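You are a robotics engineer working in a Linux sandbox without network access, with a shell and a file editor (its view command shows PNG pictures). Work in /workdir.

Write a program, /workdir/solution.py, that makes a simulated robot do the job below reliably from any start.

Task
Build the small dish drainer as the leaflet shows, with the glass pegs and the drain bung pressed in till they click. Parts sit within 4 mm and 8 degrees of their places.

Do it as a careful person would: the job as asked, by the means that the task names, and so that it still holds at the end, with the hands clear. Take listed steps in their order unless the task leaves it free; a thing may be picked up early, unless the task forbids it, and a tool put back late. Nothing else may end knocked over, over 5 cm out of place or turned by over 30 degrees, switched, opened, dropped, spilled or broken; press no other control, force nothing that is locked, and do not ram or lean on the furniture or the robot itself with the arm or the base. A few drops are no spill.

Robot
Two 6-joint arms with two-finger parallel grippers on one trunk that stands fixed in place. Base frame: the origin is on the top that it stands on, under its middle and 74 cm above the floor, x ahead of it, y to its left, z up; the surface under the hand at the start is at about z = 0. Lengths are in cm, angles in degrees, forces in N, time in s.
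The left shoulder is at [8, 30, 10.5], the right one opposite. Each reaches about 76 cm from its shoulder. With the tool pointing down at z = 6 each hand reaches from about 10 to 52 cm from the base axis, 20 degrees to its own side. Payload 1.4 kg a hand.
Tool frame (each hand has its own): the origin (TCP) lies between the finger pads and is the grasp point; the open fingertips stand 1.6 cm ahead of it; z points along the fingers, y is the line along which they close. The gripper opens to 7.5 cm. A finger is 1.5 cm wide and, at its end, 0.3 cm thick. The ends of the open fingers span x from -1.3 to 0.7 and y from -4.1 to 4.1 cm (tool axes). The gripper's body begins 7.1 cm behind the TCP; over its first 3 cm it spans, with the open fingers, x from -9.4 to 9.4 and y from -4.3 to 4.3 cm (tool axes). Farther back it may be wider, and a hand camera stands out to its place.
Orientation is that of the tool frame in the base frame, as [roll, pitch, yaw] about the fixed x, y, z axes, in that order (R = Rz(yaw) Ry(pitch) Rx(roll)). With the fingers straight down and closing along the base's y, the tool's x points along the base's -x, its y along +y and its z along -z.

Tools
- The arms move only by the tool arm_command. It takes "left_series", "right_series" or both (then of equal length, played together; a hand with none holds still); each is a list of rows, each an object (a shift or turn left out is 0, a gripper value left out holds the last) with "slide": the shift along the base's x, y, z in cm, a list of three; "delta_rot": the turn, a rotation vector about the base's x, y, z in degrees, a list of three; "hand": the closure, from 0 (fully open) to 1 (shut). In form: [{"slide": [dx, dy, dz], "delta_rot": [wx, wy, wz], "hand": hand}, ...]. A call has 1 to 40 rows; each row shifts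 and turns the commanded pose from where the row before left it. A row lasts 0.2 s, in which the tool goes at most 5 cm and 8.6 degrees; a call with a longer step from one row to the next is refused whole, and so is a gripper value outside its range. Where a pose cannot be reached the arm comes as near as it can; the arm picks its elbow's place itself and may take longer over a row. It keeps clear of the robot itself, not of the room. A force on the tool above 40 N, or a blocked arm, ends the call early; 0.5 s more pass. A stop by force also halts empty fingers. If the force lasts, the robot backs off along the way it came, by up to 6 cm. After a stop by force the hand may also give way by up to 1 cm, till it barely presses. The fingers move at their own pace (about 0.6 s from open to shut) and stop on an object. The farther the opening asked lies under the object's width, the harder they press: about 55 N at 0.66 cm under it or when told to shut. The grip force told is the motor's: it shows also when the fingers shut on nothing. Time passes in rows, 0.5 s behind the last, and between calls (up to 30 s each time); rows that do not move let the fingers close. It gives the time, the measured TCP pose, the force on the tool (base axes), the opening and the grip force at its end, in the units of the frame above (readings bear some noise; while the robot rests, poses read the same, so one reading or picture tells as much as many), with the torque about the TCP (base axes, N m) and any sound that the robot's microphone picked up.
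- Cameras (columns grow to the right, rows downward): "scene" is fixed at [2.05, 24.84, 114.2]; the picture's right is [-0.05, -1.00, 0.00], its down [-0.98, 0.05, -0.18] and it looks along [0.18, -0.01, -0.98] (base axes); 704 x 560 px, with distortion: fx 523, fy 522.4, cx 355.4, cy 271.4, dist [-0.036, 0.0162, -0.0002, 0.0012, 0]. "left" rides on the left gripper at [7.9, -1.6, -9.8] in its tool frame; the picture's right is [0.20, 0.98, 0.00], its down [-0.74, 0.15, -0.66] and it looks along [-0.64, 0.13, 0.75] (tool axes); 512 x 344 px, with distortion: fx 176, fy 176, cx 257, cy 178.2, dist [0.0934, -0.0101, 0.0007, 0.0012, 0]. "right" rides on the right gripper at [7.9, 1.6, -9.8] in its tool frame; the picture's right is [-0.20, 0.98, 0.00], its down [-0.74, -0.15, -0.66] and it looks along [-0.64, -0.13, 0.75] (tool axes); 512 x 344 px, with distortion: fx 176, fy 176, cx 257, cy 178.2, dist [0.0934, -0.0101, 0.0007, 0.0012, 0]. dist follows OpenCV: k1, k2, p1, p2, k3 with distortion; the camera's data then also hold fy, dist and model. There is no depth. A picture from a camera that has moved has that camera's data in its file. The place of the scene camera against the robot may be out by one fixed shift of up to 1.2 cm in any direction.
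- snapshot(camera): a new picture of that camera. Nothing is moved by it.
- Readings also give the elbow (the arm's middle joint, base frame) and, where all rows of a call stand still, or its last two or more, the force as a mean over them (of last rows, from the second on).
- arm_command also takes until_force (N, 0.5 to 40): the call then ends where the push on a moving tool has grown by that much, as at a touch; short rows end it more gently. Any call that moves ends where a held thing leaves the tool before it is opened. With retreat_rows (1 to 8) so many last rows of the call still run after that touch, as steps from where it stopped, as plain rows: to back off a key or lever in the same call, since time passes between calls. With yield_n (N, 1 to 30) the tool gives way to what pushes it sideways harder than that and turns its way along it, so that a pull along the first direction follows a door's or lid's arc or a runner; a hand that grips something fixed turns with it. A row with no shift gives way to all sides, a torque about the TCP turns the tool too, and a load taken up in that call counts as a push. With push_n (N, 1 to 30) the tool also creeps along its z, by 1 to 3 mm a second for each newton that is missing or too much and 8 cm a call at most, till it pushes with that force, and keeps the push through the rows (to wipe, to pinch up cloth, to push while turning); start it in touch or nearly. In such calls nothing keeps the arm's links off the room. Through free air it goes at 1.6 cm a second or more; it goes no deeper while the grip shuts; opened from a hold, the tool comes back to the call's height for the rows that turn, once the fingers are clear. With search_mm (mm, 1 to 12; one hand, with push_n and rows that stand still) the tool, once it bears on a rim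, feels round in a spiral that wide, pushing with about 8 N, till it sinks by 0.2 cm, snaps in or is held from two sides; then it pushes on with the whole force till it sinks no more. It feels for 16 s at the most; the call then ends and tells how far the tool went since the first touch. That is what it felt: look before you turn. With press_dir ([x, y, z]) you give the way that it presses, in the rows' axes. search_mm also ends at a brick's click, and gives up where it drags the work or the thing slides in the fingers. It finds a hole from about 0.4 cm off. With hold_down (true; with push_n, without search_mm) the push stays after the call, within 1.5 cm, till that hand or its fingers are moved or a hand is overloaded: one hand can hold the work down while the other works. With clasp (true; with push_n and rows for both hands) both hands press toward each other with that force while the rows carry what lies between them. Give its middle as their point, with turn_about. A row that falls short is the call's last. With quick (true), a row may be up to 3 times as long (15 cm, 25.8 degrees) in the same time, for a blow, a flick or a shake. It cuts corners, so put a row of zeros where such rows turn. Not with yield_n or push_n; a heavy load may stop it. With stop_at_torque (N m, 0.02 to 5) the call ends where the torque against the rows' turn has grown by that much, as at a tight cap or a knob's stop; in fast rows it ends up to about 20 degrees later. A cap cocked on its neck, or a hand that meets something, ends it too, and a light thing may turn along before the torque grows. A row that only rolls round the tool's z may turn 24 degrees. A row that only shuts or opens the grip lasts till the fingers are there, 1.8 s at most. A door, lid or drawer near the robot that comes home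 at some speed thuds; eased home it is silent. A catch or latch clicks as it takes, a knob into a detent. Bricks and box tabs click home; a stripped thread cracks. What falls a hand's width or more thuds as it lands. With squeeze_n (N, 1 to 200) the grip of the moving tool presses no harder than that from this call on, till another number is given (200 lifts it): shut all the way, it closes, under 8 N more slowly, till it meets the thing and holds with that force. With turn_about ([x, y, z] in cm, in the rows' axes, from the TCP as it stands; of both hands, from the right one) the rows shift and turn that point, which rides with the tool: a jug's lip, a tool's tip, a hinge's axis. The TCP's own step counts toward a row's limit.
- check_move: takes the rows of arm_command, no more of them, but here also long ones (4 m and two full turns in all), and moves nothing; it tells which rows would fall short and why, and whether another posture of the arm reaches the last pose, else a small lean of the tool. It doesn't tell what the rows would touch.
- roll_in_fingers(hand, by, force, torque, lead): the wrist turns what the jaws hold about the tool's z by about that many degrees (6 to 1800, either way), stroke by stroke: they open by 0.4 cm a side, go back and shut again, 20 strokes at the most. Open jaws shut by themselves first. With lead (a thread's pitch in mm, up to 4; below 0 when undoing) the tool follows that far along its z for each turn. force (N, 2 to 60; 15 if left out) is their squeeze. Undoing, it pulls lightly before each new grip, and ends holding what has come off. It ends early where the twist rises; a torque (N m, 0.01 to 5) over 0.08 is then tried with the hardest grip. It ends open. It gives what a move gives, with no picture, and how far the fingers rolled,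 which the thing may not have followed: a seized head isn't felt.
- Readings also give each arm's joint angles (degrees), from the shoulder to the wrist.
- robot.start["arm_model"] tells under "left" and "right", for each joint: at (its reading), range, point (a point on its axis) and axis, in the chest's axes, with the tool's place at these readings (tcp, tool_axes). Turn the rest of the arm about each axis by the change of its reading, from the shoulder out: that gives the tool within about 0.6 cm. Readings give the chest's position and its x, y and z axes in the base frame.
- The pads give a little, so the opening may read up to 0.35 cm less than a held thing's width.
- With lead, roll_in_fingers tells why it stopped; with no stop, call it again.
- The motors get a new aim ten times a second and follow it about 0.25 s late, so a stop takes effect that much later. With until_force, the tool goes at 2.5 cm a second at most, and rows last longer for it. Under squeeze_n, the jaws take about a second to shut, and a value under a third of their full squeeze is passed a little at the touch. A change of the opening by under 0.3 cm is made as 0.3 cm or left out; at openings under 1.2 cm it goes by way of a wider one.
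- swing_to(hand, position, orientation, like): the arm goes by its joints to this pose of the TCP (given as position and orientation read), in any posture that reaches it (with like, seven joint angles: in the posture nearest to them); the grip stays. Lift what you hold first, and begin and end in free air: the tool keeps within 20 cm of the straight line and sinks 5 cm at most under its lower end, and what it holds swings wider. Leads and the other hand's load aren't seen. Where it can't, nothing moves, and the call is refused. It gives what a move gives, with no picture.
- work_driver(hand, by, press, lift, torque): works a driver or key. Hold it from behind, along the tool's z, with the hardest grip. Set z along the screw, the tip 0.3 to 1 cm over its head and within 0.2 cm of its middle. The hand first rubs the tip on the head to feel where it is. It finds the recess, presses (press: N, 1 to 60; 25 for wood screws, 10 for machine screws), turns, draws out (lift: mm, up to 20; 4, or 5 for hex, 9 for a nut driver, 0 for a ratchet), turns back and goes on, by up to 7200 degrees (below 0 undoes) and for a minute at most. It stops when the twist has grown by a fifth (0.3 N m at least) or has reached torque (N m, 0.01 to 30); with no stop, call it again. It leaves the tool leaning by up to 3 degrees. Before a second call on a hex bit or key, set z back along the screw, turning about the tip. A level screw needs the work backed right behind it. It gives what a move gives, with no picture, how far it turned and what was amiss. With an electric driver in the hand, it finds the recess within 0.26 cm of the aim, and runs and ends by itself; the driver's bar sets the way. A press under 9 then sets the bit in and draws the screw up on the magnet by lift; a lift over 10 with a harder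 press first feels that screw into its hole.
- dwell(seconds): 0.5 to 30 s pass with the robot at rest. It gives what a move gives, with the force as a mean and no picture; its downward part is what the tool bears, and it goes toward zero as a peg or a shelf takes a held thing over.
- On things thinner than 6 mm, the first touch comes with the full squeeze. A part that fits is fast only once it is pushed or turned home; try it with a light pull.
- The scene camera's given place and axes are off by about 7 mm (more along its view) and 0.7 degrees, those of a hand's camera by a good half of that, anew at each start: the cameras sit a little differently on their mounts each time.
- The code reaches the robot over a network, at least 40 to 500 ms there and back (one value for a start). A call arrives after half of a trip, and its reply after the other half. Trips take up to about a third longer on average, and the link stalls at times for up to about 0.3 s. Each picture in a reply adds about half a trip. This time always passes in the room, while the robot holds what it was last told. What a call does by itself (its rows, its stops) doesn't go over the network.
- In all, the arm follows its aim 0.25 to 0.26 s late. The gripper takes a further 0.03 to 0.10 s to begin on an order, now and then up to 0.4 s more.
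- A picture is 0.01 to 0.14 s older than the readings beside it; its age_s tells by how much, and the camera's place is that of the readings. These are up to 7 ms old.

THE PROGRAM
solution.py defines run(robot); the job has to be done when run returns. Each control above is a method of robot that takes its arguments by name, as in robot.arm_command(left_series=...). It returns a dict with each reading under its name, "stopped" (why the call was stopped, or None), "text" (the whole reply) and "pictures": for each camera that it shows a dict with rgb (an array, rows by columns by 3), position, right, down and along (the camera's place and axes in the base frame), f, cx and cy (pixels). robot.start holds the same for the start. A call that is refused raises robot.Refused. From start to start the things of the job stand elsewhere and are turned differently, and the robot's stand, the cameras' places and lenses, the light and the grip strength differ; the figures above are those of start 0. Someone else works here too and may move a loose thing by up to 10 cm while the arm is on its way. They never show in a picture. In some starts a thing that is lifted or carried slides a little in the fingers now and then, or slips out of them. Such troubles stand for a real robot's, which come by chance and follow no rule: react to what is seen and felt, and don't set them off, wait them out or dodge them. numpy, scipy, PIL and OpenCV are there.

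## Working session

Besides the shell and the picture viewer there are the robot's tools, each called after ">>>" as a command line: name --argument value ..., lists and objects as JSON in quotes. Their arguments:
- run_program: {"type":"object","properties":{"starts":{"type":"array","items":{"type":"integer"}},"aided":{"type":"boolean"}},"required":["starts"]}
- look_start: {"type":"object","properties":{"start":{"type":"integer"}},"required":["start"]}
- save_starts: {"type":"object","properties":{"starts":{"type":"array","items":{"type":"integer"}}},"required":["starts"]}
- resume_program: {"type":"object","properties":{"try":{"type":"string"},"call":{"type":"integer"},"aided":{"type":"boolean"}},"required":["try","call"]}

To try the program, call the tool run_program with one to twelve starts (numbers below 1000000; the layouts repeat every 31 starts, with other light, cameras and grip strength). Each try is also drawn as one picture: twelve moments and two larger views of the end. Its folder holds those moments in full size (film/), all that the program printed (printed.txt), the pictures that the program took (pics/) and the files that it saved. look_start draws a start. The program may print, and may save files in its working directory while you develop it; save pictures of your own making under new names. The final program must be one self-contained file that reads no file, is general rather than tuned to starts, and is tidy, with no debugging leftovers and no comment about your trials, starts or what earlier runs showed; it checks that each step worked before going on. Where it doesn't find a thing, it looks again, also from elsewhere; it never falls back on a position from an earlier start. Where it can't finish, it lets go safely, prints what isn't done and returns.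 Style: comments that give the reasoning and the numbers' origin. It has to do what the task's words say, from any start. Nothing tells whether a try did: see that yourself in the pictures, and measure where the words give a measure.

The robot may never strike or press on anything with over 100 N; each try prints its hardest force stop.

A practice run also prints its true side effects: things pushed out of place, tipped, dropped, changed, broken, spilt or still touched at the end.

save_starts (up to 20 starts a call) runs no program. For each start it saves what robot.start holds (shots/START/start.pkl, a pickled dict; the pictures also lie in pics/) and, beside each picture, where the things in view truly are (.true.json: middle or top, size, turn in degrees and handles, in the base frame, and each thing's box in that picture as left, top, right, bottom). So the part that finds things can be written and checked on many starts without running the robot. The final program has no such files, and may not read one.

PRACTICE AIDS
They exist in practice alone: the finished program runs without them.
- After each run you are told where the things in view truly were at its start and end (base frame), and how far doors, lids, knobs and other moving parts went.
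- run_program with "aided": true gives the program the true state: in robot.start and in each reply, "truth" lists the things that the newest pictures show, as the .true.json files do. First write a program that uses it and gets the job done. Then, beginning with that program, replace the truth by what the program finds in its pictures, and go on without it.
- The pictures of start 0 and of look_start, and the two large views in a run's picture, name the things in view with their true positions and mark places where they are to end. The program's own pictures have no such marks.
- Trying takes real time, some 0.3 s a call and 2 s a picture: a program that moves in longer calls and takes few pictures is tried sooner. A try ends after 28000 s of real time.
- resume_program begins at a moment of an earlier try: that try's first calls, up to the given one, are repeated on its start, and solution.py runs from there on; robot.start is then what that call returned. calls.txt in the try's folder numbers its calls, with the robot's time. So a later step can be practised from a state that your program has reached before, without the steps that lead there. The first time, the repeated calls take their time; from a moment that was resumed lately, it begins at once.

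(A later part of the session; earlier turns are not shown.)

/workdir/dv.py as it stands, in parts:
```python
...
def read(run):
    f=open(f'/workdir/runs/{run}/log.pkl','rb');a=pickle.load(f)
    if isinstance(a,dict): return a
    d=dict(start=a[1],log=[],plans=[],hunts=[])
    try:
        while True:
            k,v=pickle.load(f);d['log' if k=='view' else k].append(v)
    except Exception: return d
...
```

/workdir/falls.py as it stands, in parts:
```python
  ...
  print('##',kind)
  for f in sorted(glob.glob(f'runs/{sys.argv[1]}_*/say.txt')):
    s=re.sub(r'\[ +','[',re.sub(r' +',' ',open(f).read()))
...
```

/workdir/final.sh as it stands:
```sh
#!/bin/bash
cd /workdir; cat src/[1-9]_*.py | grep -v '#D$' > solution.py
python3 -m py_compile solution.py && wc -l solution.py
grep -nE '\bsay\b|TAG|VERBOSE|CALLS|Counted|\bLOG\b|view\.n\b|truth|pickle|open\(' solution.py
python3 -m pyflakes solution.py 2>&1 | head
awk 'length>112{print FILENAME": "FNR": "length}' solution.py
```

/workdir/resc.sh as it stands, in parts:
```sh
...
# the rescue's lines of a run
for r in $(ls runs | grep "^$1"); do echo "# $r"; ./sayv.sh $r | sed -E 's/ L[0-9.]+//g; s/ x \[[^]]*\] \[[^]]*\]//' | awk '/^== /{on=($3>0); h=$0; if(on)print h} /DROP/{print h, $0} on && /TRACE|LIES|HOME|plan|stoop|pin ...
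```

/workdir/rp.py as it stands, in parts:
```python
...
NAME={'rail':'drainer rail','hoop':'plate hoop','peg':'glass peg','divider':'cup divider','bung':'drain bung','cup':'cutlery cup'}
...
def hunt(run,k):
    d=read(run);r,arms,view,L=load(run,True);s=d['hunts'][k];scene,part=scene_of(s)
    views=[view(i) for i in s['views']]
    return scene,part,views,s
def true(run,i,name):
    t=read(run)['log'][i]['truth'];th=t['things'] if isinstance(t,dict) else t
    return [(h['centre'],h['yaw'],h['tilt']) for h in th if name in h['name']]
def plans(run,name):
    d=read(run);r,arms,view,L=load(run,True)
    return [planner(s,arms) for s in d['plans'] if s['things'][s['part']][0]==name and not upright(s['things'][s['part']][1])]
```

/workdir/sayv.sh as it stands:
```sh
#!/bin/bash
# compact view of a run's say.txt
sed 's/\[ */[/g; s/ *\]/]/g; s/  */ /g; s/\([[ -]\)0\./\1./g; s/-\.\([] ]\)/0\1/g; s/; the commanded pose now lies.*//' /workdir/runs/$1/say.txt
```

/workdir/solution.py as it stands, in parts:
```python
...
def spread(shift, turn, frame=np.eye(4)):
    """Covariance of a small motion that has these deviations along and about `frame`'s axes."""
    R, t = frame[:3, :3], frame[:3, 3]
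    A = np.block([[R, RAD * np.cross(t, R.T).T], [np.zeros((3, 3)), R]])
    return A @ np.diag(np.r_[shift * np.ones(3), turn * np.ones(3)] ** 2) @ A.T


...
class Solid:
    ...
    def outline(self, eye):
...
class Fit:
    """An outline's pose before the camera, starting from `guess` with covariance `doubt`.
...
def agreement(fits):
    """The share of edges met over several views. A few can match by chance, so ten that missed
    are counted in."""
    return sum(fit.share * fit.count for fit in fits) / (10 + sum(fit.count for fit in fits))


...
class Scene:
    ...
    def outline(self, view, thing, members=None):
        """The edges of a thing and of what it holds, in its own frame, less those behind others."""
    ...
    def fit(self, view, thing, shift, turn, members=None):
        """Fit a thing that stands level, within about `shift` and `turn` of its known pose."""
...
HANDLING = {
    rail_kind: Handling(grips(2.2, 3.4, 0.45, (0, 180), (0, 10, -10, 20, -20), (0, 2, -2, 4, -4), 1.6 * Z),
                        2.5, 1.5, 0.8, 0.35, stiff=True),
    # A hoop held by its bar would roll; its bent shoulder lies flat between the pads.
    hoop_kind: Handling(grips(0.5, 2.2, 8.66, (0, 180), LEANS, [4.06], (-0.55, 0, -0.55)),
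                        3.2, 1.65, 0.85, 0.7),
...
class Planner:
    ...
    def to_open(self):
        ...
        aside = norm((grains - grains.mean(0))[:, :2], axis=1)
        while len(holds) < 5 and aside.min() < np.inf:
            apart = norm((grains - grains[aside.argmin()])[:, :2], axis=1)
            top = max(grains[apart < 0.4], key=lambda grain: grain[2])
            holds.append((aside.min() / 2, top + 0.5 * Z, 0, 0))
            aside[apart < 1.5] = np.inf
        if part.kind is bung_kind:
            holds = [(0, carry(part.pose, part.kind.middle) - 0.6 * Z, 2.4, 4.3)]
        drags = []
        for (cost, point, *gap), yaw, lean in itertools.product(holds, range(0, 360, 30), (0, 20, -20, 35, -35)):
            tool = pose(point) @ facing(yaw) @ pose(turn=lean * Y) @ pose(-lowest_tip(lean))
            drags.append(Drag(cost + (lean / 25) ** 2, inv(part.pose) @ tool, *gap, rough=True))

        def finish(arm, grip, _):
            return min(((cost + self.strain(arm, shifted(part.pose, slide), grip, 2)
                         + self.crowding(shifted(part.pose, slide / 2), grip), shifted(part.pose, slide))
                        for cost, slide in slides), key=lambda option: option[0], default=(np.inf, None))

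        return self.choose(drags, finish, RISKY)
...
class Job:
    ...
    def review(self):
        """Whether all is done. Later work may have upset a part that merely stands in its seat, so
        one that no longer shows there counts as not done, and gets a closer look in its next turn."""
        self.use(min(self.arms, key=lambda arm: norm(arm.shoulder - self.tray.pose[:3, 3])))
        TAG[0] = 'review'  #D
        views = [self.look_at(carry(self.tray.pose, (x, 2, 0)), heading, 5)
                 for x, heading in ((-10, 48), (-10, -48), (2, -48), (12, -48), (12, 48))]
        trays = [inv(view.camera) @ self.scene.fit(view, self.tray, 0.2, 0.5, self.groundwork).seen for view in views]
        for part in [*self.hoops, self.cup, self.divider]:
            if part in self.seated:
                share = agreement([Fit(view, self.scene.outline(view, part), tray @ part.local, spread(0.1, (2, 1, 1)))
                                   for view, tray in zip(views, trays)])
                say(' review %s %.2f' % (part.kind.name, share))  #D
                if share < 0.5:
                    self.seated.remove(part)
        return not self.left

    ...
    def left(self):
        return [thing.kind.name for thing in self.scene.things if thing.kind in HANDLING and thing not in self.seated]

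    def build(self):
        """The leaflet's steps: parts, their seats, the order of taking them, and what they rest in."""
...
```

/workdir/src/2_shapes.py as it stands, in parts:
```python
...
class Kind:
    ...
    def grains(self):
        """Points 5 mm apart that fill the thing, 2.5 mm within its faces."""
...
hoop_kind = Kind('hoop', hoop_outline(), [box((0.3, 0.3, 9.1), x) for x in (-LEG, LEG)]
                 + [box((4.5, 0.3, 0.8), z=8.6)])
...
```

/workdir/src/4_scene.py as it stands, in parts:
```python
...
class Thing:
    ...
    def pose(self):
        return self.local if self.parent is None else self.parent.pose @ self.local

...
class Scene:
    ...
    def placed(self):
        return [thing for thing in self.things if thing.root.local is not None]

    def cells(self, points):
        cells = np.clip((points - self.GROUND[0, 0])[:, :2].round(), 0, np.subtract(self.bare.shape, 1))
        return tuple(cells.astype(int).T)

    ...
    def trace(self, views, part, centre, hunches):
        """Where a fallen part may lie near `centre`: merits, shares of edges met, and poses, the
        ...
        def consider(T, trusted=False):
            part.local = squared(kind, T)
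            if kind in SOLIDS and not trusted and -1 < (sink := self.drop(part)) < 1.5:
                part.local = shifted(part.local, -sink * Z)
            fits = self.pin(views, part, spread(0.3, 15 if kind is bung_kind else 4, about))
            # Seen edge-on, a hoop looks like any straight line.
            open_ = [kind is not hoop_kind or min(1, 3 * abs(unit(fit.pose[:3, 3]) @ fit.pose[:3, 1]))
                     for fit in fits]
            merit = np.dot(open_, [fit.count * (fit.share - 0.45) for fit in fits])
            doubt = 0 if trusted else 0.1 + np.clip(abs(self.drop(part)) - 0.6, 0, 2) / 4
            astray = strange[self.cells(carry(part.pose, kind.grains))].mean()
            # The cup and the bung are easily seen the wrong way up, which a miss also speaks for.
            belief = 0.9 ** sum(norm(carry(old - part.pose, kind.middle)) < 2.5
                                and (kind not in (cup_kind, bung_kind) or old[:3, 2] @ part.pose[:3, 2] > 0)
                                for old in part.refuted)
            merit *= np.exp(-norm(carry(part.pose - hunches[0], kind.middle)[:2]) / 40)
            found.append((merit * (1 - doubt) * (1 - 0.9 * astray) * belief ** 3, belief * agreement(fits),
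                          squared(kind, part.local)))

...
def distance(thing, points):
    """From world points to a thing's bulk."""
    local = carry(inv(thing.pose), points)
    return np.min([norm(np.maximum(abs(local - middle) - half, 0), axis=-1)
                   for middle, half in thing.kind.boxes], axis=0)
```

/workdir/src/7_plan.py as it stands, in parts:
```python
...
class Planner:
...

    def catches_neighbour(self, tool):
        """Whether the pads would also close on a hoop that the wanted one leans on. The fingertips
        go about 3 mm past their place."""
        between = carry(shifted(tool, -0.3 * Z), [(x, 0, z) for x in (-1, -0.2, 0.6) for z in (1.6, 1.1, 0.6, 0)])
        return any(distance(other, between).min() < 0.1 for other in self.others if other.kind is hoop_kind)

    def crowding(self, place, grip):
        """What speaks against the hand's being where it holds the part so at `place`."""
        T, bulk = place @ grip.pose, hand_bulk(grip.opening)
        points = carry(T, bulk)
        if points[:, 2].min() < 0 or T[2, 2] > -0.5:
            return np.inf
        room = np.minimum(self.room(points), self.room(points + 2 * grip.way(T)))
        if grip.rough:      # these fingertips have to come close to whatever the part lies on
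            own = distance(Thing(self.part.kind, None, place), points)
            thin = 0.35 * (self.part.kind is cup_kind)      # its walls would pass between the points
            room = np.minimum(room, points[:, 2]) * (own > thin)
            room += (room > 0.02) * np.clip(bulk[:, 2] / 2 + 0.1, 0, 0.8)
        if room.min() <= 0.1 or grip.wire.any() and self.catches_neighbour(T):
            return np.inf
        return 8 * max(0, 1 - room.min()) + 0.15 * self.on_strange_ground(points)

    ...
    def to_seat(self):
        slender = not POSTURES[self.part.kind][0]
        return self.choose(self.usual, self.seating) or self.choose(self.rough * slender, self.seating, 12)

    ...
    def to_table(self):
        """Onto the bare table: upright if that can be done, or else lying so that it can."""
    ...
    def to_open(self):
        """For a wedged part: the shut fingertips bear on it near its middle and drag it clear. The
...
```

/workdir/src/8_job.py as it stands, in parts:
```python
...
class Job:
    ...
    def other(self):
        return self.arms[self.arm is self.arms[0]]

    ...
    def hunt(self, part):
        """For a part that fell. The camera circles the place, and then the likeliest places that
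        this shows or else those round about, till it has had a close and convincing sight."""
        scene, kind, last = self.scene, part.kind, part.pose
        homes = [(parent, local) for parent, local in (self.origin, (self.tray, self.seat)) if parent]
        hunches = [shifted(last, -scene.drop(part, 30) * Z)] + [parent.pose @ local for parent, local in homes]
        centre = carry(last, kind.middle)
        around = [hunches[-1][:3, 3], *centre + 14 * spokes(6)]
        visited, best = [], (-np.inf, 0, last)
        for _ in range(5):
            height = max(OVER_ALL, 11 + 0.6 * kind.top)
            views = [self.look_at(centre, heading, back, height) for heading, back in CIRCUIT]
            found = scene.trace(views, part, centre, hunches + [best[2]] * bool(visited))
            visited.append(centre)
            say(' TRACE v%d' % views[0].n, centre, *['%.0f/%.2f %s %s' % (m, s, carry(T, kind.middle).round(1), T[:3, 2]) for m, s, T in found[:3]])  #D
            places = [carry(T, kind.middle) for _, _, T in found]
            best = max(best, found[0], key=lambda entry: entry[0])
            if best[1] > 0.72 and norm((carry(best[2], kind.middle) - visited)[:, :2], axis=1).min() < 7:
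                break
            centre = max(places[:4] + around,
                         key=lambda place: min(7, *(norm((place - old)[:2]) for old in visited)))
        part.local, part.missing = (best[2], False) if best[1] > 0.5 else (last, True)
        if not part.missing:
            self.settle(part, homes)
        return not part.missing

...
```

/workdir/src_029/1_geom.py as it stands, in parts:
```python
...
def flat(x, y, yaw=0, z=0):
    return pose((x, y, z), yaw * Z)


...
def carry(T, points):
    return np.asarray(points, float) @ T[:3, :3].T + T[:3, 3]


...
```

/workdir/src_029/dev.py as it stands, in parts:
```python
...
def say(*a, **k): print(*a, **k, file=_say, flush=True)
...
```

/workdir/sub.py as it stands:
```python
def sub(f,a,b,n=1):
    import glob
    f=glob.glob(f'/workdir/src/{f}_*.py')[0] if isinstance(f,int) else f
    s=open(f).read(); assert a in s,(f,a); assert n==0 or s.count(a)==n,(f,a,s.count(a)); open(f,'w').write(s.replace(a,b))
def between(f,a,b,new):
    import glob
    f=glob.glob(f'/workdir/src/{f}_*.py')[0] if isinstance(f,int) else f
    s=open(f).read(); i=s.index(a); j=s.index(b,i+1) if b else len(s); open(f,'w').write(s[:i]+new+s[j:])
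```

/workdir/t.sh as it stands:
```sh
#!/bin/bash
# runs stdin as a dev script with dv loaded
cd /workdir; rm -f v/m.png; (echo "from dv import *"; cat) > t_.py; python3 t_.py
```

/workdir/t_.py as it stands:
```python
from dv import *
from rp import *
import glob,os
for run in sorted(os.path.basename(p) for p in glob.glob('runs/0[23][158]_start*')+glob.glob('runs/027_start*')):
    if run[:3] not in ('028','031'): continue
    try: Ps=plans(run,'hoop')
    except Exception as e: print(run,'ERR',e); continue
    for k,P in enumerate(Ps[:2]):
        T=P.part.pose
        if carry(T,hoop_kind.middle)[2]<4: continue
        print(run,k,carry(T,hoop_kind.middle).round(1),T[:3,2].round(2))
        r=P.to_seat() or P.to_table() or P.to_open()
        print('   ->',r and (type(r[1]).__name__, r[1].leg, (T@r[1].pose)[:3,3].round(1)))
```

```bash
cd /workdir && python3 - <<'E'
from sub import *
between(7, "    def catches_neighbour(self, tool):", "    def crowding(self", """    def catches_neighbour(self, tool):
        \"\"\"Whether the pads would also close on a hoop that the wanted one leans on.\"\"\"
        between = carry(tool, [(x, 0, z) for x in (-1, -0.2, 0.6) for z in (1.6, 1.1, 0.6, 0)])
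        return any(distance(other, between).min() < 0.05 for other in self.others if other.kind is hoop_kind)

""")
sub(4, """            astray = strange[self.cells(carry(part.pose, kind.grains))].mean()
""", """            grains = carry(part.pose, kind.grains)
            astray = strange[self.cells(grains)].mean()
""")
sub(4, """            merit *= np.exp(-norm(""", """            # A hoop cannot stand on edge by itself, as those in the leaflet seem to.
            if kind is hoop_kind and abs(part.pose[2, 1]) < 0.25:
                belief *= 1 if any(distance(other, grains).min() < 1 for other in others) else 0.65
            merit *= np.exp(-norm(""")
E
./t.sh <<'E'
from rp import *
for run in ('028_start166','031_start185'):
    P=plans(run,'hoop')[0];T=P.part.pose
    r=P.to_seat() or P.to_table() or P.to_open()
    print('   ->',r and (type(r[1]).__name__, r[1].leg, (T@r[1].pose)[:3,3].round(1)))
for run in ('031_start182','031_start185'):
    d=read(run)
    ks=[k for k,s in enumerate(d['hunts']) if s['things'][s['part']][0]=='hoop']
    for k in (ks[:5] if run[-1]=='2' else ks[3:8]):
        scene,part,views,s=hunt(run,k)
        t=time.time();f=scene.trace(views,part,s['centre'],s['hunches'])
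        tr=[h for h in true(run,s['views'][0],'hoop') if h[2]>8]
        print(run,k,s['centre'].round(0),*['%.0f/%.2f %s %s'%(m,sh,carry(T,hoop_kind.middle).round(1),T[:3,2].round(1)) for m,sh,T in f[:2]],'TRUE',tr,'%.0fs'%(time.time()-t))
E
./sayv.sh 031_start182 | sed -E 's/ L[0-9.]+//g; s/ x \[[^]]*\] \[[^]]*\]//' | grep -E "^== hoop|DROP|TRACE|LIES|HOME|plan|stoop|pinched|inhand|SET|TROUBLE|DRAG|BARRED|limit" | sed -E 's/ ?>[0-9]+ t[0-9]+.*asked//' | cut -c1-170
```

```text
 plan 5.1 left grip 3.9 axis [ 0.31 -0.04 -0.95] to [29.82 44.07  0.8 ] [0. 0. 1.] [ 0.27  0.41 -0.87]
   -> ('Grip', np.float64(0.0), array([29.6, 48. , 11.8]))
 plan 3.5 left grip 3.3 axis [ 0.31 -0.01 -0.95] to [33.44 39.81  0.8 ] [0. 0. 1.] [ 0.32  0.4  -0.86]
   -> ('Grip', np.float64(0.0), array([33.5, 43.6, 11.5]))
031_start182 0 [30. 65. 10.] 30/0.53 [29.8 64.5  4.8] [ 0.  -0.1  1. ] 25/0.59 [28.4 64.7  6. ] [-0.5  0.   0.9] TRUE [([27.6, 67.5, 6.7], 119.0, 90)] 7s
031_start182 1 [47. 45.  5.] 2/0.40 [30.1 64.4  4.6] [ 0.2 -0.1  1. ] 1/0.29 [55.6 52.5  5.7] [-0.3  0.1 -0.9] TRUE [([27.6, 67.5, 6.7], 119.0, 90)] 5s
031_start182 2 [58. 52. 12.] 35/0.66 [50.5 48.4  4.8] [0. 1. 0.] 35/0.65 [50.6 48.6  4.6] [ 0.  1. -0.] TRUE [([27.6, 67.5, 6.7], 119.0, 90)] 5s
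031_start182 3 [38. 73.  3.] 17/0.55 [50.8 49.2  0.7] [0. 1. 0.] 17/0.55 [50.8 49.2  0.7] [0. 1. 0.] TRUE [([27.6, 67.5, 6.7], 119.0, 90)] 5s
031_start182 4 [51. 54.  5.] 42/0.66 [50.4 48.2  4.9] [0. 1. 0.] 30/0.56 [51.9 49.5  1.7] [-0.1  1.   0.2] TRUE [([27.6, 67.5, 6.7], 119.0, 90)] 6s
031_start185 20 [34. 43.  7.] 118/0.79 [33.5 43.   6.2] [ 0.  -0.8  0.6] 109/0.78 [33.5 42.9  6.3] [-0.  -0.8  0.6] TRUE [([33.2, 42.9, 5.8], -91.0, 49)] 8s
031_start185 21 [46. 50.  7.] 133/0.86 [33.8 42.9  5.8] [-0.  -0.8  0.6] 11/0.47 [33.7 43.7  5.6] [ 0.1 -0.   1. ] TRUE [([33.2, 42.9, 5.8], -91.0, 49)] 7s
031_start185 22 [56. 50. 10.] 65/0.65 [33.9 43.1  5.9] [-0.1 -0.8  0.6] 54/0.69 [43.5 37.8  1.1] [-0. -1. -0.] TRUE [([33.2, 42.9, 5.8], -91.0, 49)] 6s
031_start185 23 [43. 38.  1.] 75/0.74 [34.  43.   5.8] [-0.  -0.8  0.7] 50/0.55 [34.2 43.8  7.5] [-0.   0.1  1. ] TRUE [([33.2, 42.9, 5.8], -91.0, 49)] 6s
031_start185 24 [49. 24.  4.] 71/0.64 [49.  23.7  4.6] [0. 1. 0.] 58/0.64 [49.1 23.6  4.7] [ 0.  1. -0.] TRUE [([33.2, 42.9, 5.8], -91.0, 49)] 7s
== hoop 0 78
== hoop 0 104
 DROP hoop 0 [29.98 65.03 5.17] c118
TROUBLE the hoop was dropped
== hoop 1 122
 TRACE v35 [29.92 64.94 9.89] 40/0.63 [46.9 45.2 5.] [.04 -1. -.05] 38/0.63 [46.9 45.4 5.] [.07 -.99 -.07] 38/0.58 [46.7 47.9 5.3] [.09 -.99 -.09]
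 TRACE v42 [46.93 45.23 4.99] 7/0.48 [57.6 51.9 11.5] [.14 -.25 .96] 7/0.45 [55.6 52.5 5.7] [-.34 .07 -.94] 3/0.45 [57.7 51.9 12.2] [.04 -.24 .97]
 TRACE v49 [57.64 51.92 11.52] 67/0.66 [50.5 48.4 4.8] [. 1. .01] 67/0.65 [50.6 48.6 4.6] [.01 1. 0] 25/0.52 [47.2 45. 4.8] [-.01 -1. 0]
 TRACE v56 [38.03 72.8 2.57] 32/0.55 [50.8 49.2 .7] [.01 1. .02] 32/0.55 [50.8 49.2 .7] [.01 1. .02] 24/0.55 [50.1 49.2 4.7] [.02 1. -.01]
 TRACE v63 [50.57 53.62 5.1] 81/0.66 [50.4 48.2 4.9] [. 1. .01] 59/0.56 [51.9 49.5 1.7] [-.13 .98 .17] 51/0.55 [52.1 49.5 1.7] [-.11 .98 .18]
 LIES [50.39 48.2 4.92] [. 1. .01] sink 1.00
 plan 7.0 left grip 3.5 axis [.57 0 -.82] to [49.78 46.45 4.85] [. 1. .01] [.57 0 -.82]
 stoop [-.59 .21 -.62 -.33 -1.22 .38] [.13 .21 .84] [-2.8 -2.4 -1.1]
 DRAG [-.59 2.94 .] [52.18 52.64 9.11] [-1.6 .5 3.7]
TROUBLE the hoop was wedged, and had to be dragged clear
== hoop 2 208
 TRACE v70 [49.8 51.15 4.92] 89/0.60 [53.6 49.9 1.5] [.05 1. -.01] 85/0.59 [53.6 49.8 1.4] [.09 .99 -.06] 44/0.54 [51.6 48.7 4.9] [-.05 -1. .01]
 TRACE v77 [29.54 42.83 .8] 108/0.64 [53.8 50.1 1.7] [0 1. .05] 94/0.60 [30.1 41.1 4.] [-.03 .99 .1] 77/0.60 [29.5 43.1 5.7] [-.06 .98 .18]
 TRACE v84 [61.93 58.15 4.92] 101/0.60 [53.7 49.9 1.4] [.01 1. .05] 95/0.60 [54.1 50. .9] [.02 1. .03] 87/0.61 [53.9 49.8 1.5] [.03 1. .03]
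 TRACE v91 [48.54 43.66 6.13] 81/0.57 [53.8 50.2 1.4] [-.01 1. .08] 29/0.47 [51.1 49.6 3.5] [.05 1. -.01] 10/0.55 [33.4 72.9 4.3] [-1. -.02 0]
 TRACE v98 [33.44 72.9 4.34] 56/0.61 [27.6 69.7 4.6] [.99 .08 -.09] 50/0.58 [27.7 69.4 4.7] [1. .04 -.05] 45/0.64 [53.7 49.5 1.7] [.04 1. 0]
 LIES [53.81 50.09 1.88] [0 1. .05] sink -.20
 plan 9.5 left grip 4.4 axis [.56 -.01 -.83] to [4.35 69.07 .26] [-.5 -.87 .] [-.2 .17 -.96]
 >286 t712 l p [51.59 54.16 6.58] z [.55 -.03 -.83] F [-4.8 .2 9.4] op 1.82 {'until_force': 10} stopped in row 4 (left hand): the force on the tool passed its limit at 44
 stoop [-.14 -.36 -3.44 1.25 .64 -1.19] [-1.81 -.34 2.93] [-4.8 .2 9.4]
TROUBLE the hoop was not between the fingers, which shut to .0 cm
== hoop 3 290
 TRACE v105 [53.81 50.09 1.88] 71/0.55 [54. 49.7 1.5] [-.08 .98 .18] 69/0.53 [54.1 49.8 1.6] [.02 1. .05] 63/0.53 [53.8 49.6 1.9] [-.05 .99 .14]
 TRACE v112 [29.54 42.83 .8] 90/0.63 [29.5 42.9 5.5] [-.06 .98 .18] 79/0.60 [28.3 47.1 2.6] [.05 .99 -.12] 73/0.57 [54.3 49.7 1.6] [-.08 .99 .13]
 TRACE v119 [65.94 57.09 1.88] 72/0.54 [54.1 49.6 1.5] [.02 1. .04] 63/0.57 [50.2 47.9 4.8] [-.03 .99 .1] 62/0.56 [50.3 48. 4.7] [-.06 .99 .13]
 TRACE v126 [53.81 64.09 1.88] 78/0.57 [54. 49.5 1.8] [.04 1. .02] 31/0.57 [29.7 43.1 5.] [.02 1. .01] 14/0.70 [23.1 67. 8.] [-.22 -.82 .52]
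 TRACE v133 [23.1 66.97 7.98] 26/0.58 [28.3 64.7 6.] [-.45 .05 .89] 26/0.51 [24.7 71.3 3.2] [1. -.03 .04] 24/0.61 [53.9 49.7 2.2] [-.11 .99 .07]
 LIES [29.55 42.92 5.54] [-.06 .98 .18] sink -1.00
 plan 7.3 left grip 1.5 axis [-.02 .31 -.95] to [-.35 69.07 .26] [.5 -.87 .] [.03 -.14 -.99]
 stoop [-.29 -.01 .34 .14 -.25 -.07] [0 -.18 -.41] [.6 -.4 1.3]
TROUBLE the hoop was not between the fingers, which shut to .0 cm
== hoop 4 373
 TRACE v140 [29.55 42.92 5.54] 103/0.62 [28.1 46. 3.] [-.01 1. .04] 100/0.62 [28.1 46.1 2.9] [-.01 1. .04] 82/0.56 [29.4 42.8 6.] [-.02 1. .07]
 TRACE v147 [41.67 49.92 5.54] 64/0.55 [54.1 49.5 1.8] [.02 1. .04] 61/0.55 [54. 49.2 1.3] [.01 1. .05] 50/0.64 [28.4 46.2 2.2] [.01 1. .01]
 TRACE v154 [54.08 49.47 1.76] 58/0.54 [53.9 49. 1.8] [.07 1. -.03] 57/0.54 [53.8 49.3 2.] [.03 1. .04] 42/0.52 [52. 49.2 4.6] [-.63 -.06 -.78]
 TRACE v161 [29.55 56.92 5.54] 119/0.68 [28.3 46.4 3.1] [. 1. .01] 35/0.51 [30.2 63.9 5.2] [-.89 -.06 .46] 34/0.51 [29.4 42.4 6.1] [-.02 1. .06]
 TRACE v168 [30.08 63.99 4.95] 73/0.65 [28.3 46.9 2.8] [. 1. -.01] 52/0.58 [26.5 67.9 7.6] [-.85 -.53 .09] 50/0.56 [26.3 68. 7.9] [-.85 -.52 .06]
 LIES [28.29 46.37 3.46] [. 1. .01] sink -.40
 plan 9.5 left grip 4.0 axis [. 0 -1.] to [2. 69.7 .26] [. -1. .] [.13 .01 -.99]
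 stoop [-.01 .03 .41 . -.06 .05] [.01 .03 -.41] [-1.1 -.2 1.]
TROUBLE the hoop was not between the fingers, which shut to .0 cm
== hoop 5 456
 TRACE v175 [28.29 46.37 3.46] 103/0.62 [28.3 46.2 3.] [0 1. .01] 53/0.54 [29.3 43. 5.7] [-.07 .98 .18] 51/0.52 [30.1 41.5 3.8] [-.02 1. .07]
 TRACE v182 [40.41 53.37 3.46] 47/0.52 [54.1 49.3 1.9] [.04 1. .01] 45/0.53 [28.6 46.5 2.6] [. 1. -.01] 44/0.51 [54.3 49.1 1.4] [.01 1. .04]
 TRACE v189 [54.13 49.28 1.87] 69/0.54 [54. 49.4 1.6] [.11 .99 -.08] 62/0.54 [53.9 49.4 1.7] [.04 1. .02] 24/0.55 [28.6 46.5 2.6] [.01 1. .01]
 TRACE v196 [28.29 60.37 3.46] 71/0.61 [28.3 46.7 2.9] [. 1. -.02] 69/0.61 [28.3 46.9 2.2] [.01 1. -.01] 39/0.60 [47.6 45.4 5.5] [-.02 -1. -.03]
 TRACE v203 [47.58 45.43 5.55] 27/0.48 [51.3 48.6 4.2] [-.28 .14 -.95] 27/0.48 [51.4 48.5 4.] [-.28 .14 -.95] 25/0.53 [28.7 46.5 2.7] [.01 1. .]
 LIES [28.3 46.16 3.3] [0 1. .01] sink -.30
 plan 10.8 left grip 3.1 axis [0 . -1.] to [2. 62.7 .26] [. -1. .] [.1 .01 -.99]
 stoop [. .09 .57 -.14 -.02 .19] [.09 . -.57] [-.4 -.4 .5]
TROUBLE the hoop was not between the fingers, which shut to .0 cm
== hoop 6 538
 TRACE v210 [28.3 46.16 3.3] 69/0.56 [28.3 46.3 2.6] [-.01 1. .01] 68/0.54 [28.1 46.1 3.2] [0 1. .] 63/0.54 [28.3 46.1 2.6] [0 1. .02]
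 TRACE v217 [40.43 53.16 3.3] 51/0.52 [54. 49.4 2.2] [.05 1. .] 47/0.52 [54.1 49.6 1.9] [.09 .99 -.04] 41/0.51 [28.4 46.5 2.5] [. 1. 0]
 TRACE v224 [53.97 49.37 2.17] 64/0.54 [53.9 49.4 1.7] [-.03 .99 .11] 60/0.53 [54. 49.6 1.7] [-.07 .98 .17] 32/0.50 [51.7 48. 4.3] [-.47 .07 -.88]
 TRACE v231 [28.3 60.16 3.3] 58/0.56 [28.2 46.5 2.9] [.01 1. 0] 46/0.52 [28.4 46.7 2.5] [. 1. 0] 27/0.49 [30.7 64.4 4.1] [-.96 .04 .28]
 TRACE v238 [16.18 53.16 3.3] 64/0.55 [28.2 46.4 3.2] [.01 1. -.01] 55/0.53 [28.5 46.6 2.9] [.01 1. -.01] 23/0.70 [23.5 67.3 7.] [-.13 -.82 .56]
 LIES [28.28 46.3 2.92] [-.01 1. .01] sink -.30
 plan 9.6 left grip 3.3 axis [0 .31 -.95] to [2. 62.7 .26] [. -1. .] [-.01 -.3 -.95]
 stoop [-.03 .05 .17 -.02 .09 .02] [.05 .03 -.17] [.4 -1.6 1.9]
TROUBLE the hoop was not between the fingers, which shut to .0 cm
== hoop 0 621
 DROP hoop 2 [29.28 42.6 4.65] c636
TROUBLE the hoop was dropped
== hoop 1 640
 TRACE v248 [29.37 42.52 9.3] 164/0.74 [28.6 44.3 6.9] [.09 .7 .71] 138/0.69 [28.7 44.3 6.6] [.02 .54 .84] 136/0.69 [28.6 44.2 6.6] [.03 .58 .81]
 LIES [28.6 44.25 6.9] [.09 .7 .71] sink -.90
 plan 7.6 left grip 2.5 axis [. 0 -1.] to [21.58 39.98 .8] [. . 1.] [-.49 .51 -.71]
 stoop [.06 .03 .45 -.08 .1 .12] [.04 .05 -.45] [-.5 -.5 1.]
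 pinched .67 .53 raw [-.31 .14 -.46 -1.34 .57 6.5] shut .49 [-.31 0 -.46 -3.88 .22 4.02] axis [0 . -1.]
 inhand v256 .65 83 [.03 -.04 .36 -1.44 3.61 1.69] .49
== hoop 2 681
== hoop 0 707
== hoop 0 734
== hoop 0 761
== hoop 0 793
== hoop 0 822
 TRACE v295 [28.28 46.3 2.92] 198/0.84 [31.3 66.9 3.2] [-.1 -.99 -.02] 194/0.84 [31.3 66.9 3.3] [-.1 -.99 -.03] 80/0.67 [30.9 62.5 1.8] [-.03 -.96 -.27]
 TRACE v302 [31.34 66.94 3.19] 287/0.83 [31.4 67. 3.3] [-.09 -.99 -.05] 259/0.83 [31.4 67. 3.3] [-.09 -.99 -.05] 255/0.83 [31.3 66.9 3.3] [-.09 -.99 -.05]
 LIES [31.36 66.95 3.46] [-.09 -.99 -.05] sink -.20
 plan 3.0 left grip 2.9 axis [.06 .64 -.77] to [20.71 27.46 .8] [. . 1.] [.27 .75 -.6]
 stoop [.15 -.06 .04 .23 .08 .13] [.05 -.09 -.13] [-.4 -.8 1.8]
 pinched .61 .62 raw [-.03 -.18 -.23 -1.77 1.3 -2.02] shut .46 [-.03 . -.23 -.1 1.31 .08] axis [.06 .64 -.77]
 inhand v310 .82 73 [-.26 -.01 .18 -.59 2.06 -1.05] .46
== hoop 1 879
 BARRED left [16.51 28.97 8.91] [. 0 -1.]
```

```bash
cd /workdir && ./t.sh <<'E'
from rp import *
import glob,os,re
rows=[]
for p in sorted(glob.glob('runs/028_*')+glob.glob('runs/031_*')+glob.glob('runs/027_*')+glob.glob('runs/026_start107')):
    run=os.path.basename(p)
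    s=re.sub(r'\[ +','[',re.sub(r' +',' ',open(p+'/say.txt').read()))
    blocks=[b for b in s.split('\n== ')[1:] if b.startswith('hoop') and 'TRACE' in b]
    if not blocks: continue
    try: L=read(run)['log']
    except Exception as e: print(run,'no log'); continue
    for b in blocks:
        for m in re.finditer(r'TRACE v(\d+) \[.*?\] (-?\d+)/([\d.]+) \[(.*?)\] \[(.*?)\]',b):
            n=int(m[1]);mid=np.array(m[4].split(),float);z=np.array(m[5].split(),float)
            hs=[]
            for i in range(max(0,n-35),min(n+7,len(L))):
                t=L[i]['truth']
                if not t or not L[i]['tag'].startswith('search') or i<n: continue
                th=t['things'] if isinstance(t,dict) else t
                hs+=[h for h in th if 'hoop' in h['name'] and (h['tilt']>8 or h['centre'][2]>6)]
            tilt=np.degrees(np.arccos(np.clip(z[2],-1,1)))
            ok=any(norm(np.array(h['centre'])-mid)<2 and abs(h['tilt']-tilt)<20 for h in hs)
            if tilt>10: rows.append((ok,float(m[3]),int(m[2]),run,mid.round(0)))
    del L; read.cache_clear() if hasattr(read,'cache_clear') else None
for ok in (True,False):
    sh=np.array([r[1] for r in rows if r[0]==ok]);print(ok,len(sh),np.histogram(sh,[0,.5,.55,.6,.65,.7,.75,.8,1.01])[0])
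print([r for r in rows if not r[0] and r[1]>.68])
print([r for r in rows if r[0] and r[1]<.68])
E
```

```text
027_start144 no log
027_start152 no log
True 68 [ 1  0  3  4  0  8 11 41]
False 181 [ 9 30 32 45 41 13  8  3]
[(False, 0.88, 74, '027_start154', array([28., 64.,  6.])), (False, 0.71, 53, '028_start163', array([11., 70.,  2.])), (False, 0.71, 35, '028_start163', array([10., 62.,  2.])), (False, 0.72, 49, '028_start163', array([10., 62.,  2.])), (False, 0.71, 15, '028_start163', array([11., 62.,  2.])), (False, 0.71, 114, '028_start163', array([51., 14.,  4.])), (False, 0.74, 128, '028_start163', array([51., 14.,  4.])), (False, 0.69, 71, '028_start163', array([24., 70.,  2.])), (False, 0.71, 60, '028_start163', array([24., 70.,  2.])), (False, 0.69, 159, '028_start163', array([45., 21.,  4.])), (False, 0.69, 159, '028_start163', array([45., 20.,  4.])), (False, 0.7, 37, '028_start169', array([22., 76.,  4.])), (False, 0.79, 112, '028_start169', array([23., 66.,  6.])), (False, 0.87, 57, '028_start170', array([27., 65.,  4.])), (False, 0.69, 125, '028_start171', array([50., 11.,  6.])), (False, 0.69, 126, '028_start171', array([51.,  9.,  5.])), (False, 0.72, 102, '028_start171', array([51., 10.,  6.])), (False, 0.7, 124, '028_start171', array([51.,  9.,  6.])), (False, 0.69, 145, '028_start171', array([51., 10.,  5.])), (False, 0.69, 97, '028_start171', array([51., 10.,  6.])), (False, 0.75, 158, '028_start171', array([51., -4.,  6.])), (False, 0.71, 152, '028_start171', array([51., -4.,  6.])), (False, 0.69, 91, '028_start171', array([51., 10.,  5.])), (False, 0.75, 191, '028_start171', array([54., -8.,  4.])), (False, 0.77, 148, '028_start171', array([54., -6.,  4.])), (False, 0.79, 225, '028_start171', array([57., -6.,  4.])), (False, 0.77, 227, '028_start171',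 array([57., -4.,  4.])), (False, 0.74, 188, '028_start171', array([57., -3.,  5.])), (False, 0.78, 193, '028_start171', array([58., -4.,  4.])), (False, 0.74, 203, '028_start171', array([56., -2.,  5.])), (False, 0.76, 193, '028_start171', array([58., -0.,  4.])), (False, 0.69, 72, '031_start185', array([44., 38.,  1.])), (False, 0.69, 151, '031_start185', array([49., 21.,  5.])), (False, 0.8, 151, '031_start185', array([35., 47.,  2.]))]
[(True, 0.56, 56, '028_start168', array([24., 66.,  8.])), (True, 0.49, 28, '028_start168', array([25., 66.,  7.])), (True, 0.63, 71, '028_start168', array([25., 66.,  7.])), (True, 0.64, 79, '028_start170', array([33., 44.,  8.])), (True, 0.57, 46, '028_start170', array([33., 44.,  7.])), (True, 0.61, 108, '028_start170', array([32., 44.,  7.])), (True, 0.64, 49, '028_start170', array([33., 44.,  7.])), (True, 0.58, 80, '028_start170', array([32., 45.,  7.]))]
```

```bash
cd /workdir && sed -n '/def trace/,/return leading(20)/p' src/4_scene.py | head -42; cat > t2_.py <<'E'
from dv import *
from rp import *
scene,part,views,s=hunt('031_start182',2)
f=scene.trace(views,part,s['centre'],s['hunches'])
T=f[0][2];print(T.round(2));g=carry(T,hoop_kind.grains)
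print([(o.kind.name,round(distance(o,g).min(),1)) for o in scene.placed() if o is not part and distance(o,g).min()<6])
E
python3 t2_.py
```

```text
    def trace(self, views, part, centre, hunches):
        """Where a fallen part may lie near `centre`: merits, shares of edges met, and poses, the
        best first. The `hunches` are tried along with what its colour suggests. The first one is
        where it fell, and places count for less the farther they are from that."""
        kind, about, found = part.kind, pose(part.kind.middle), []
        part.parent, part.fallen = None, True
        strange = self.strange_ground()     # the leaflet's pictures can pass for parts

        def leading(count):
            return sorted(found, key=lambda entry: -entry[0])[:count]

        def consider(T, trusted=False):
            part.local = squared(kind, T)
            if kind in SOLIDS and not trusted and -1 < (sink := self.drop(part)) < 1.5:
                part.local = shifted(part.local, -sink * Z)
            fits = self.pin(views, part, spread(0.3, 15 if kind is bung_kind else 4, about))
            # Seen edge-on, a hoop looks like any straight line.
            open_ = [kind is not hoop_kind or min(1, 3 * abs(unit(fit.pose[:3, 3]) @ fit.pose[:3, 1]))
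                     for fit in fits]
            merit = np.dot(open_, [fit.count * (fit.share - 0.45) for fit in fits])
            doubt = 0 if trusted else 0.1 + np.clip(abs(self.drop(part)) - 0.6, 0, 2) / 4
            grains = carry(part.pose, kind.grains)
            astray = strange[self.cells(grains)].mean()
            # The cup and the bung are easily seen the wrong way up, which a miss also speaks for.
            belief = 0.9 ** sum(norm(carry(old - part.pose, kind.middle)) < 2.5
                                and (kind not in (cup_kind, bung_kind) or old[:3, 2] @ part.pose[:3, 2] > 0)
                                for old in part.refuted)
            # A hoop cannot stand on edge by itself, as those in the leaflet seem to.
            if kind is hoop_kind and abs(part.pose[2, 1]) < 0.25:
                belief *= 1 if any(distance(other, grains).min() < 1 for other in others) else 0.65
            merit *= np.exp(-norm(carry(part.pose - hunches[0], kind.middle)[:2]) / 40)
            found.append((merit * (1 - doubt) * (1 - 0.9 * astray) * belief ** 3, belief * agreement(fits),
                          squared(kind, part.local)))

        others = [other for other in self.placed() if other is not part and not other.missing]
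        for reach in (9, 25):
            cloud = Cloud(views, kind, centre, reach, others)
            cloud.filled[strange[self.cells(cloud.grid[:, 0])].reshape(cloud.size[:2]) > 0, 1:] *= 0.5
            for T in cloud.postures():
                consider(T)
        for T in self.propped(part, centre) if kind is hoop_kind else ():
            consider(T)
[[-0.6  -0.8   0.   50.49]
 [ 0.01 -0.01  1.   43.71]
 [-0.8   0.6   0.01  4.72]
 [ 0.    0.    0.    1.  ]]
[]
```

```bash
cd /workdir && python3 - <<'E'
from sub import *
sub(4, """            # A hoop cannot stand on edge by itself, as those in the leaflet seem to.
            if kind is hoop_kind and abs(part.pose[2, 1]) < 0.25:
""", """            # A hoop lies flat unless something props it up; those in the leaflet seem to float.
            if kind is hoop_kind and grains[:, 2].max() > 2.5:
""")
E
./t.sh <<'E'
from rp import *
for run,sel in (('031_start182',[0,2,4,5,6]),('031_start185',[0,1,2,3,7]),('028_start171',[0,1,2,3]),('028_start170',[0,1]),('028_start168',[0,1])):
    d=read(run)
    ks=[k for k,s in enumerate(d['hunts']) if s['things'][s['part']][0]=='hoop']
    for k in [ks[i] for i in sel if i<len(ks)]:
        scene,part,views,s=hunt(run,k)
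        f=scene.trace(views,part,s['centre'],s['hunches'])
        tr=[h for h in true(run,s['views'][0],'hoop') if h[2]>8 or h[0][2]>6]
        print(run,k,s['centre'].round(0),*['%.0f/%.2f %s %s'%(m,sh,carry(T,hoop_kind.middle).round(1),T[:3,2].round(1)) for m,sh,T in f[:2]],'TRUE',tr)
E
```

```text
031_start182 0 [30. 65. 10.] 30/0.53 [29.8 64.5  4.8] [ 0.  -0.1  1. ] 25/0.59 [28.4 64.7  6. ] [-0.5  0.   0.9] TRUE [([27.6, 67.5, 6.7], 119.0, 90)]
031_start182 2 [58. 52. 12.] 10/0.43 [50.5 48.4  4.8] [0. 1. 0.] 10/0.42 [50.6 48.6  4.6] [ 0.  1. -0.] TRUE [([27.6, 67.5, 6.7], 119.0, 90)]
031_start182 4 [51. 54.  5.] 26/0.55 [52.1 49.5  1.7] [-0.1  1.   0.2] 21/0.53 [63.8 70.2  1.3] [ 1.   0.1 -0.1] TRUE [([27.6, 67.5, 6.7], 119.0, 90)]
031_start182 5 [50. 51.  5.] 81/0.60 [53.6 49.9  1.5] [ 0.  1. -0.] 77/0.59 [53.6 49.8  1.4] [ 0.1  1.  -0.1] TRUE [([27.6, 67.5, 6.7], 119.0, 90)]
031_start182 6 [30. 43.  1.] 54/0.60 [30.1 41.1  4. ] [-0.   1.   0.1] 45/0.60 [29.5 43.1  5.7] [-0.1  1.   0.2] TRUE [([27.6, 67.5, 6.7], 119.0, 90)]
031_start185 0 [33. 43.  8.] 194/0.82 [33.  43.1  7.2] [0. 0. 1.] 160/0.76 [33.1 43.4  6.5] [-0. -0.  1.] TRUE [([32.4, 43.3, 7.3], -91.0, 0)]
031_start185 1 [33. 40.  9.] 163/0.85 [33.4 41.7  6.4] [0.  0.4 0.9] 162/0.85 [33.4 41.7  6.4] [0.  0.4 0.9] TRUE [([32.8, 41.9, 6.5], -91.0, 25)]
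031_start185 2 [23. 63.  9.] 145/0.82 [22.7 62.8  4.9] [0. 0. 1.] 57/0.56 [22.6 62.5  6.7] [-0.1 -0.1  1. ] TRUE [([33.2, 42.9, 5.8], -91.0, 49)]
031_start185 20 [34. 43.  7.] 118/0.79 [33.5 43.   6.2] [ 0.  -0.8  0.6] 109/0.78 [33.5 42.9  6.3] [-0.  -0.8  0.6] TRUE [([33.2, 42.9, 5.8], -91.0, 49)]
031_start185 24 [49. 24.  4.] 20/0.42 [49.  23.7  4.6] [0. 1. 0.] 17/0.44 [48.9 20.8  4.9] [ 0.  1. -0.] TRUE [([33.2, 42.9, 5.8], -91.0, 49)]
028_start171 0 [44. 41.  9.] 134/0.82 [43.6 40.7  5.1] [ 0. -0.  1.] 68/0.66 [44.  40.6  5.2] [-0.1  0.1  1. ] TRUE []
028_start171 1 [40. 40. 10.] 93/0.85 [38.2 39.8  6.8] [-0.5 -0.1  0.8] 82/0.84 [38.7 39.9  6. ] [-0.6 -0.1  0.8] TRUE [([38.6, 39.4, 7.0], 9.0, 34)]
028_start171 2 [29. 44.  5.] 34/0.54 [39.5 40.2  4.3] [-0.  0.  1.] 33/0.61 [40.9 38.5  2.8] [ 0.2 -1.  -0. ] TRUE [([38.6, 39.4, 7.0], 9.0, 34)]
028_start171 3 [49. 26.  6.] 71/0.64 [41.2 38.5  2.9] [ 0.2 -1.   0. ] 8/0.46 [39.9 39.8  4.9] [-0.2  0.   1. ] TRUE [([38.6, 39.4, 7.0], 9.0, 34)]
028_start170 1 [25. 57. 19.] 102/0.84 [46.2 61.5 -0.2] [-0.6  0.8  0. ] 96/0.82 [45.7 61.2  0.2] [-0.6  0.8  0. ] TRUE [([46.1, 60.4, 0.3], -89.0, 90)]
028_start170 2 [46. 62. -0.] 180/0.91 [46.  61.6  0.2] [-0.6  0.8 -0. ] 178/0.91 [46.  61.7  0.2] [-0.6  0.8 -0. ] TRUE [([46.1, 60.4, 0.3], -89.0, 90)]
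028_start168 10 [27. 62. 17.] 50/0.56 [24.4 66.3  7.5] [-0.8 -0.6 -0. ] 46/0.54 [24.1 66.4  7.8] [-0.8 -0.6  0. ] TRUE [([24.8, 65.2, 6.7], 123.0, 86)]
028_start168 11 [20. 70.  4.] 25/0.49 [24.6 66.4  7.4] [-0.8 -0.6 -0. ] 25/0.52 [27.6 62.8  4.2] [-0. -0.  1.] TRUE [([24.8, 65.2, 6.7], 123.0, 86)]
```

```bash
cd /workdir && python3 - <<'E'
from sub import *
sub(4, """            merit *= np.exp(-norm(carry(part.pose - hunches[0], kind.middle)[:2]) / 40)
""", """            belief *= max(0.8, 1 - norm(carry(part.pose - hunches[0], kind.middle)[:2]) / 150)
""")
sub(8, """        centre = carry(last, kind.middle)
        around =""", """        centre = carry(last, kind.middle)
        around =""")
E
./t.sh <<'E'
from rp import *
for run,name,sel in (('031_start182','hoop',[0,4]),('031_start185','bung',[0,4,5,10]),('028_start170','hoop',[0,1]),('031_start183','rail',[0]),('031_start181','bung',[0]),('030_start1006','cup',[0])):
    d=read(run)
    ks=[k for k,s in enumerate(d['hunts']) if s['things'][s['part']][0]==name]
    for k in [ks[i] for i in sel if i<len(ks)]:
        scene,part,views,s=hunt(run,k)
        f=scene.trace(views,part,s['centre'],s['hunches'])
        tr=[h for h in true(run,s['views'][0],NAME[name]) if name!='hoop' or h[2]>8 or h[0][2]>6]
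        print(run,k,s['centre'].round(0),*['%.0f/%.2f %s %s'%(m,sh,carry(T,part.kind.middle).round(1),T[:3,2].round(1)) for m,sh,T in f[:2]],'TRUE',tr)
for run in ['031_start%d'%i for i in range(180,186)]+['030_start%d'%i for i in (1006,1008,1009,1010)]:
    L=read(run)['log']
    tr=[(l['tag'],h['centre'],h['tilt']) for l in L[-8:] if l and l['truth'] for h in (l['truth']['things'] if isinstance(l['truth'],dict) else l['truth']) if 'bung' in h['name']]
    base=[h for l in L[-8:] if l and l['truth'] for h in (l['truth']['things'] if isinstance(l['truth'],dict) else l['truth']) if 'base' in h['name']][-1]
    print(run,tr[-1:],carry(flat(*base['centre'][:2],base['yaw']),(15,-7.5,0)).round(1))
E
./final.sh
```

```text
031_start182 0 [30. 65. 10.] 30/0.52 [29.8 64.5  4.8] [ 0.  -0.1  1. ] 25/0.58 [28.4 64.7  6. ] [-0.5  0.   0.9] TRUE [([27.6, 67.5, 6.7], 119.0, 90)]
031_start182 4 [51. 54.  5.] 28/0.45 [52.1 49.5  1.7] [-0.1  1.   0.2] 25/0.42 [63.8 70.2  1.3] [ 1.   0.1 -0.1] TRUE [([27.6, 67.5, 6.7], 119.0, 90)]
031_start185 3 [18. 17. 15.] 28/0.60 [20.9 23.5  1.7] [ 0.5 -0.6 -0.6] 28/0.53 [20.3 17.   1.9] [ 0.3 -0.3  0.9] TRUE []
031_start185 7 [18. 31. 15.] 31/0.65 [19.1 24.   2.2] [ 0.7 -0.2 -0.7] 30/0.62 [18.9 24.1  2.6] [-0.8  0.4  0.5] TRUE []
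031_start185 8 [20. 21.  2.] 59/0.73 [19.6 23.7  1.9] [-0.1 -0.6  0.8] 58/0.70 [19.7 23.4  2.2] [ 0.5  0.5 -0.8] TRUE []
031_start185 13 [20.  4.  1.] 150/0.94 [20.5  2.4  0.8] [-0.4 -0.8 -0.5] 146/0.93 [20.5  2.4  0.7] [-0.4 -0.8 -0.5] TRUE []
028_start170 1 [25. 57. 19.] 109/0.72 [46.2 61.5 -0.2] [-0.6  0.8  0. ] 104/0.70 [45.7 61.2  0.2] [-0.6  0.8  0. ] TRUE [([46.1, 60.4, 0.3], -89.0, 90)]
028_start170 2 [46. 62. -0.] 194/0.78 [46.  61.6  0.2] [-0.6  0.8 -0. ] 192/0.78 [46.  61.7  0.2] [-0.6  0.8 -0. ] TRUE [([46.1, 60.4, 0.3], -89.0, 90)]
031_start183 0 [33. 39.  3.] 1050/0.97 [32.7 39.   1.7] [-0. -0.  1.] 1048/0.97 [32.7 39.   1.7] [-0. -0.  1.] TRUE [([34.4, 39.3, 1.7], -84.0, 0), ([43.3, 17.2, 0.9], -89.0, 0)]
031_start181 2 [12. -9. 16.] 36/0.64 [19.5 -3.4  1.1] [-0.1 -0.   1. ] 20/0.61 [21.8  3.4  0.7] [-0.7  0.2  0.7] TRUE []
030_start1006 0 [24.  5. 17.] 786/0.94 [25.4  3.1  4.9] [-0.1 -0.   1. ] 707/0.94 [25.5  3.   5. ] [-0.2  0.   1. ] TRUE [([25.3, 2.8, 5.0], -87.0, 9)]
031_start180 [] [19.8 18.9  0. ]
031_start181 [('review', [19.7, -3.3, 2.2], 5)] [19.6 -3.3  0. ]
031_start182 [] [18.6 16.7  0. ]
031_start183 [] [20.  18.2  0. ]
031_start184 [] [18.3 17.5  0. ]
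031_start185 [] [20.4 17.2  0. ]
030_start1006 [] [20.7 16.   0. ]
030_start1008 [] [19.6 -7.3  0. ]
030_start1009 [] [19.6 17.6  0. ]
030_start1010 [] [20.9 17.7  0. ]
2377 solution.py
1607:    def to_open(self):
1972:            arm, self.grip, goal = direct or planner.to_table() or planner.to_open() or (None,) * 3
python3.13: No module named pyflakes
solution.py: 1631: 113
solution.py: 2339: 118
solution.py: 2342: 119
solution.py: 2350: 118
```

```bash
cd /workdir && for n in 1631 2339 2342 2350; do sed -n "${n}p" solution.py; done; python3 - <<'E'
from sub import *
between(8, "        trays = [inv(view.camera) @ self.scene.fit(view, self.tray", "                say(' review", """        trays = [self.scene.fit(view, self.tray, 0.2, 0.5, self.groundwork).pose for view in views]
        doubt = spread(0.1, (2, 1, 1))
        for part in [*self.hoops, self.cup, self.divider]:
            if part in self.seated:
                share = agreement([Fit(view, self.scene.outline(view, part), tray @ part.local, doubt)
                                   for view, tray in zip(views, trays)])
""")
sub(8, """        return [thing.kind.name for thing in self.scene.things if thing.kind in HANDLING and thing not in self.seated]
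""", """        return [thing.kind.name for thing in self.scene.things
                if thing.kind in HANDLING and thing not in self.seated]
""")
sub(7, """        drags = []
        for (cost, point, *gap), yaw, lean in itertools.product(holds, range(0, 360, 30), (0, 20, -20, 35, -35)):
""", """        drags, leans = [], (0, 20, -20, 35, -35)
        for (cost, point, *gap), yaw, lean in itertools.product(holds, range(0, 360, 30), leans):
""")
E
./final.sh; ./t.sh <<'E'
from rp import *
ims=[]
for run in ['031_start%d'%i for i in (180,181,183,185)]:
    L=read(run)['log']
    rv=[l for l in L if l and l['tag']=='review'][:5]
    ims.append(np.hstack([rv[k]['pic']['rgb'] for k in (2,3,4)]))
cv2.imwrite('v/m.png',np.vstack(ims)[...,::-1])
E
```

```text
        for (cost, point, *gap), yaw, lean in itertools.product(holds, range(0, 360, 30), (0, 20, -20, 35, -35)):
        trays = [inv(view.camera) @ self.scene.fit(view, self.tray, 0.2, 0.5, self.groundwork).seen for view in views]
                share = agreement([Fit(view, self.scene.outline(view, part), tray @ part.local, spread(0.1, (2, 1, 1)))
        return [thing.kind.name for thing in self.scene.things if thing.kind in HANDLING and thing not in self.seated]
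2379 solution.py
1607:    def to_open(self):
1972:            arm, self.grip, goal = direct or planner.to_table() or planner.to_open() or (None,) * 3
python3.13: No module named pyflakes
```

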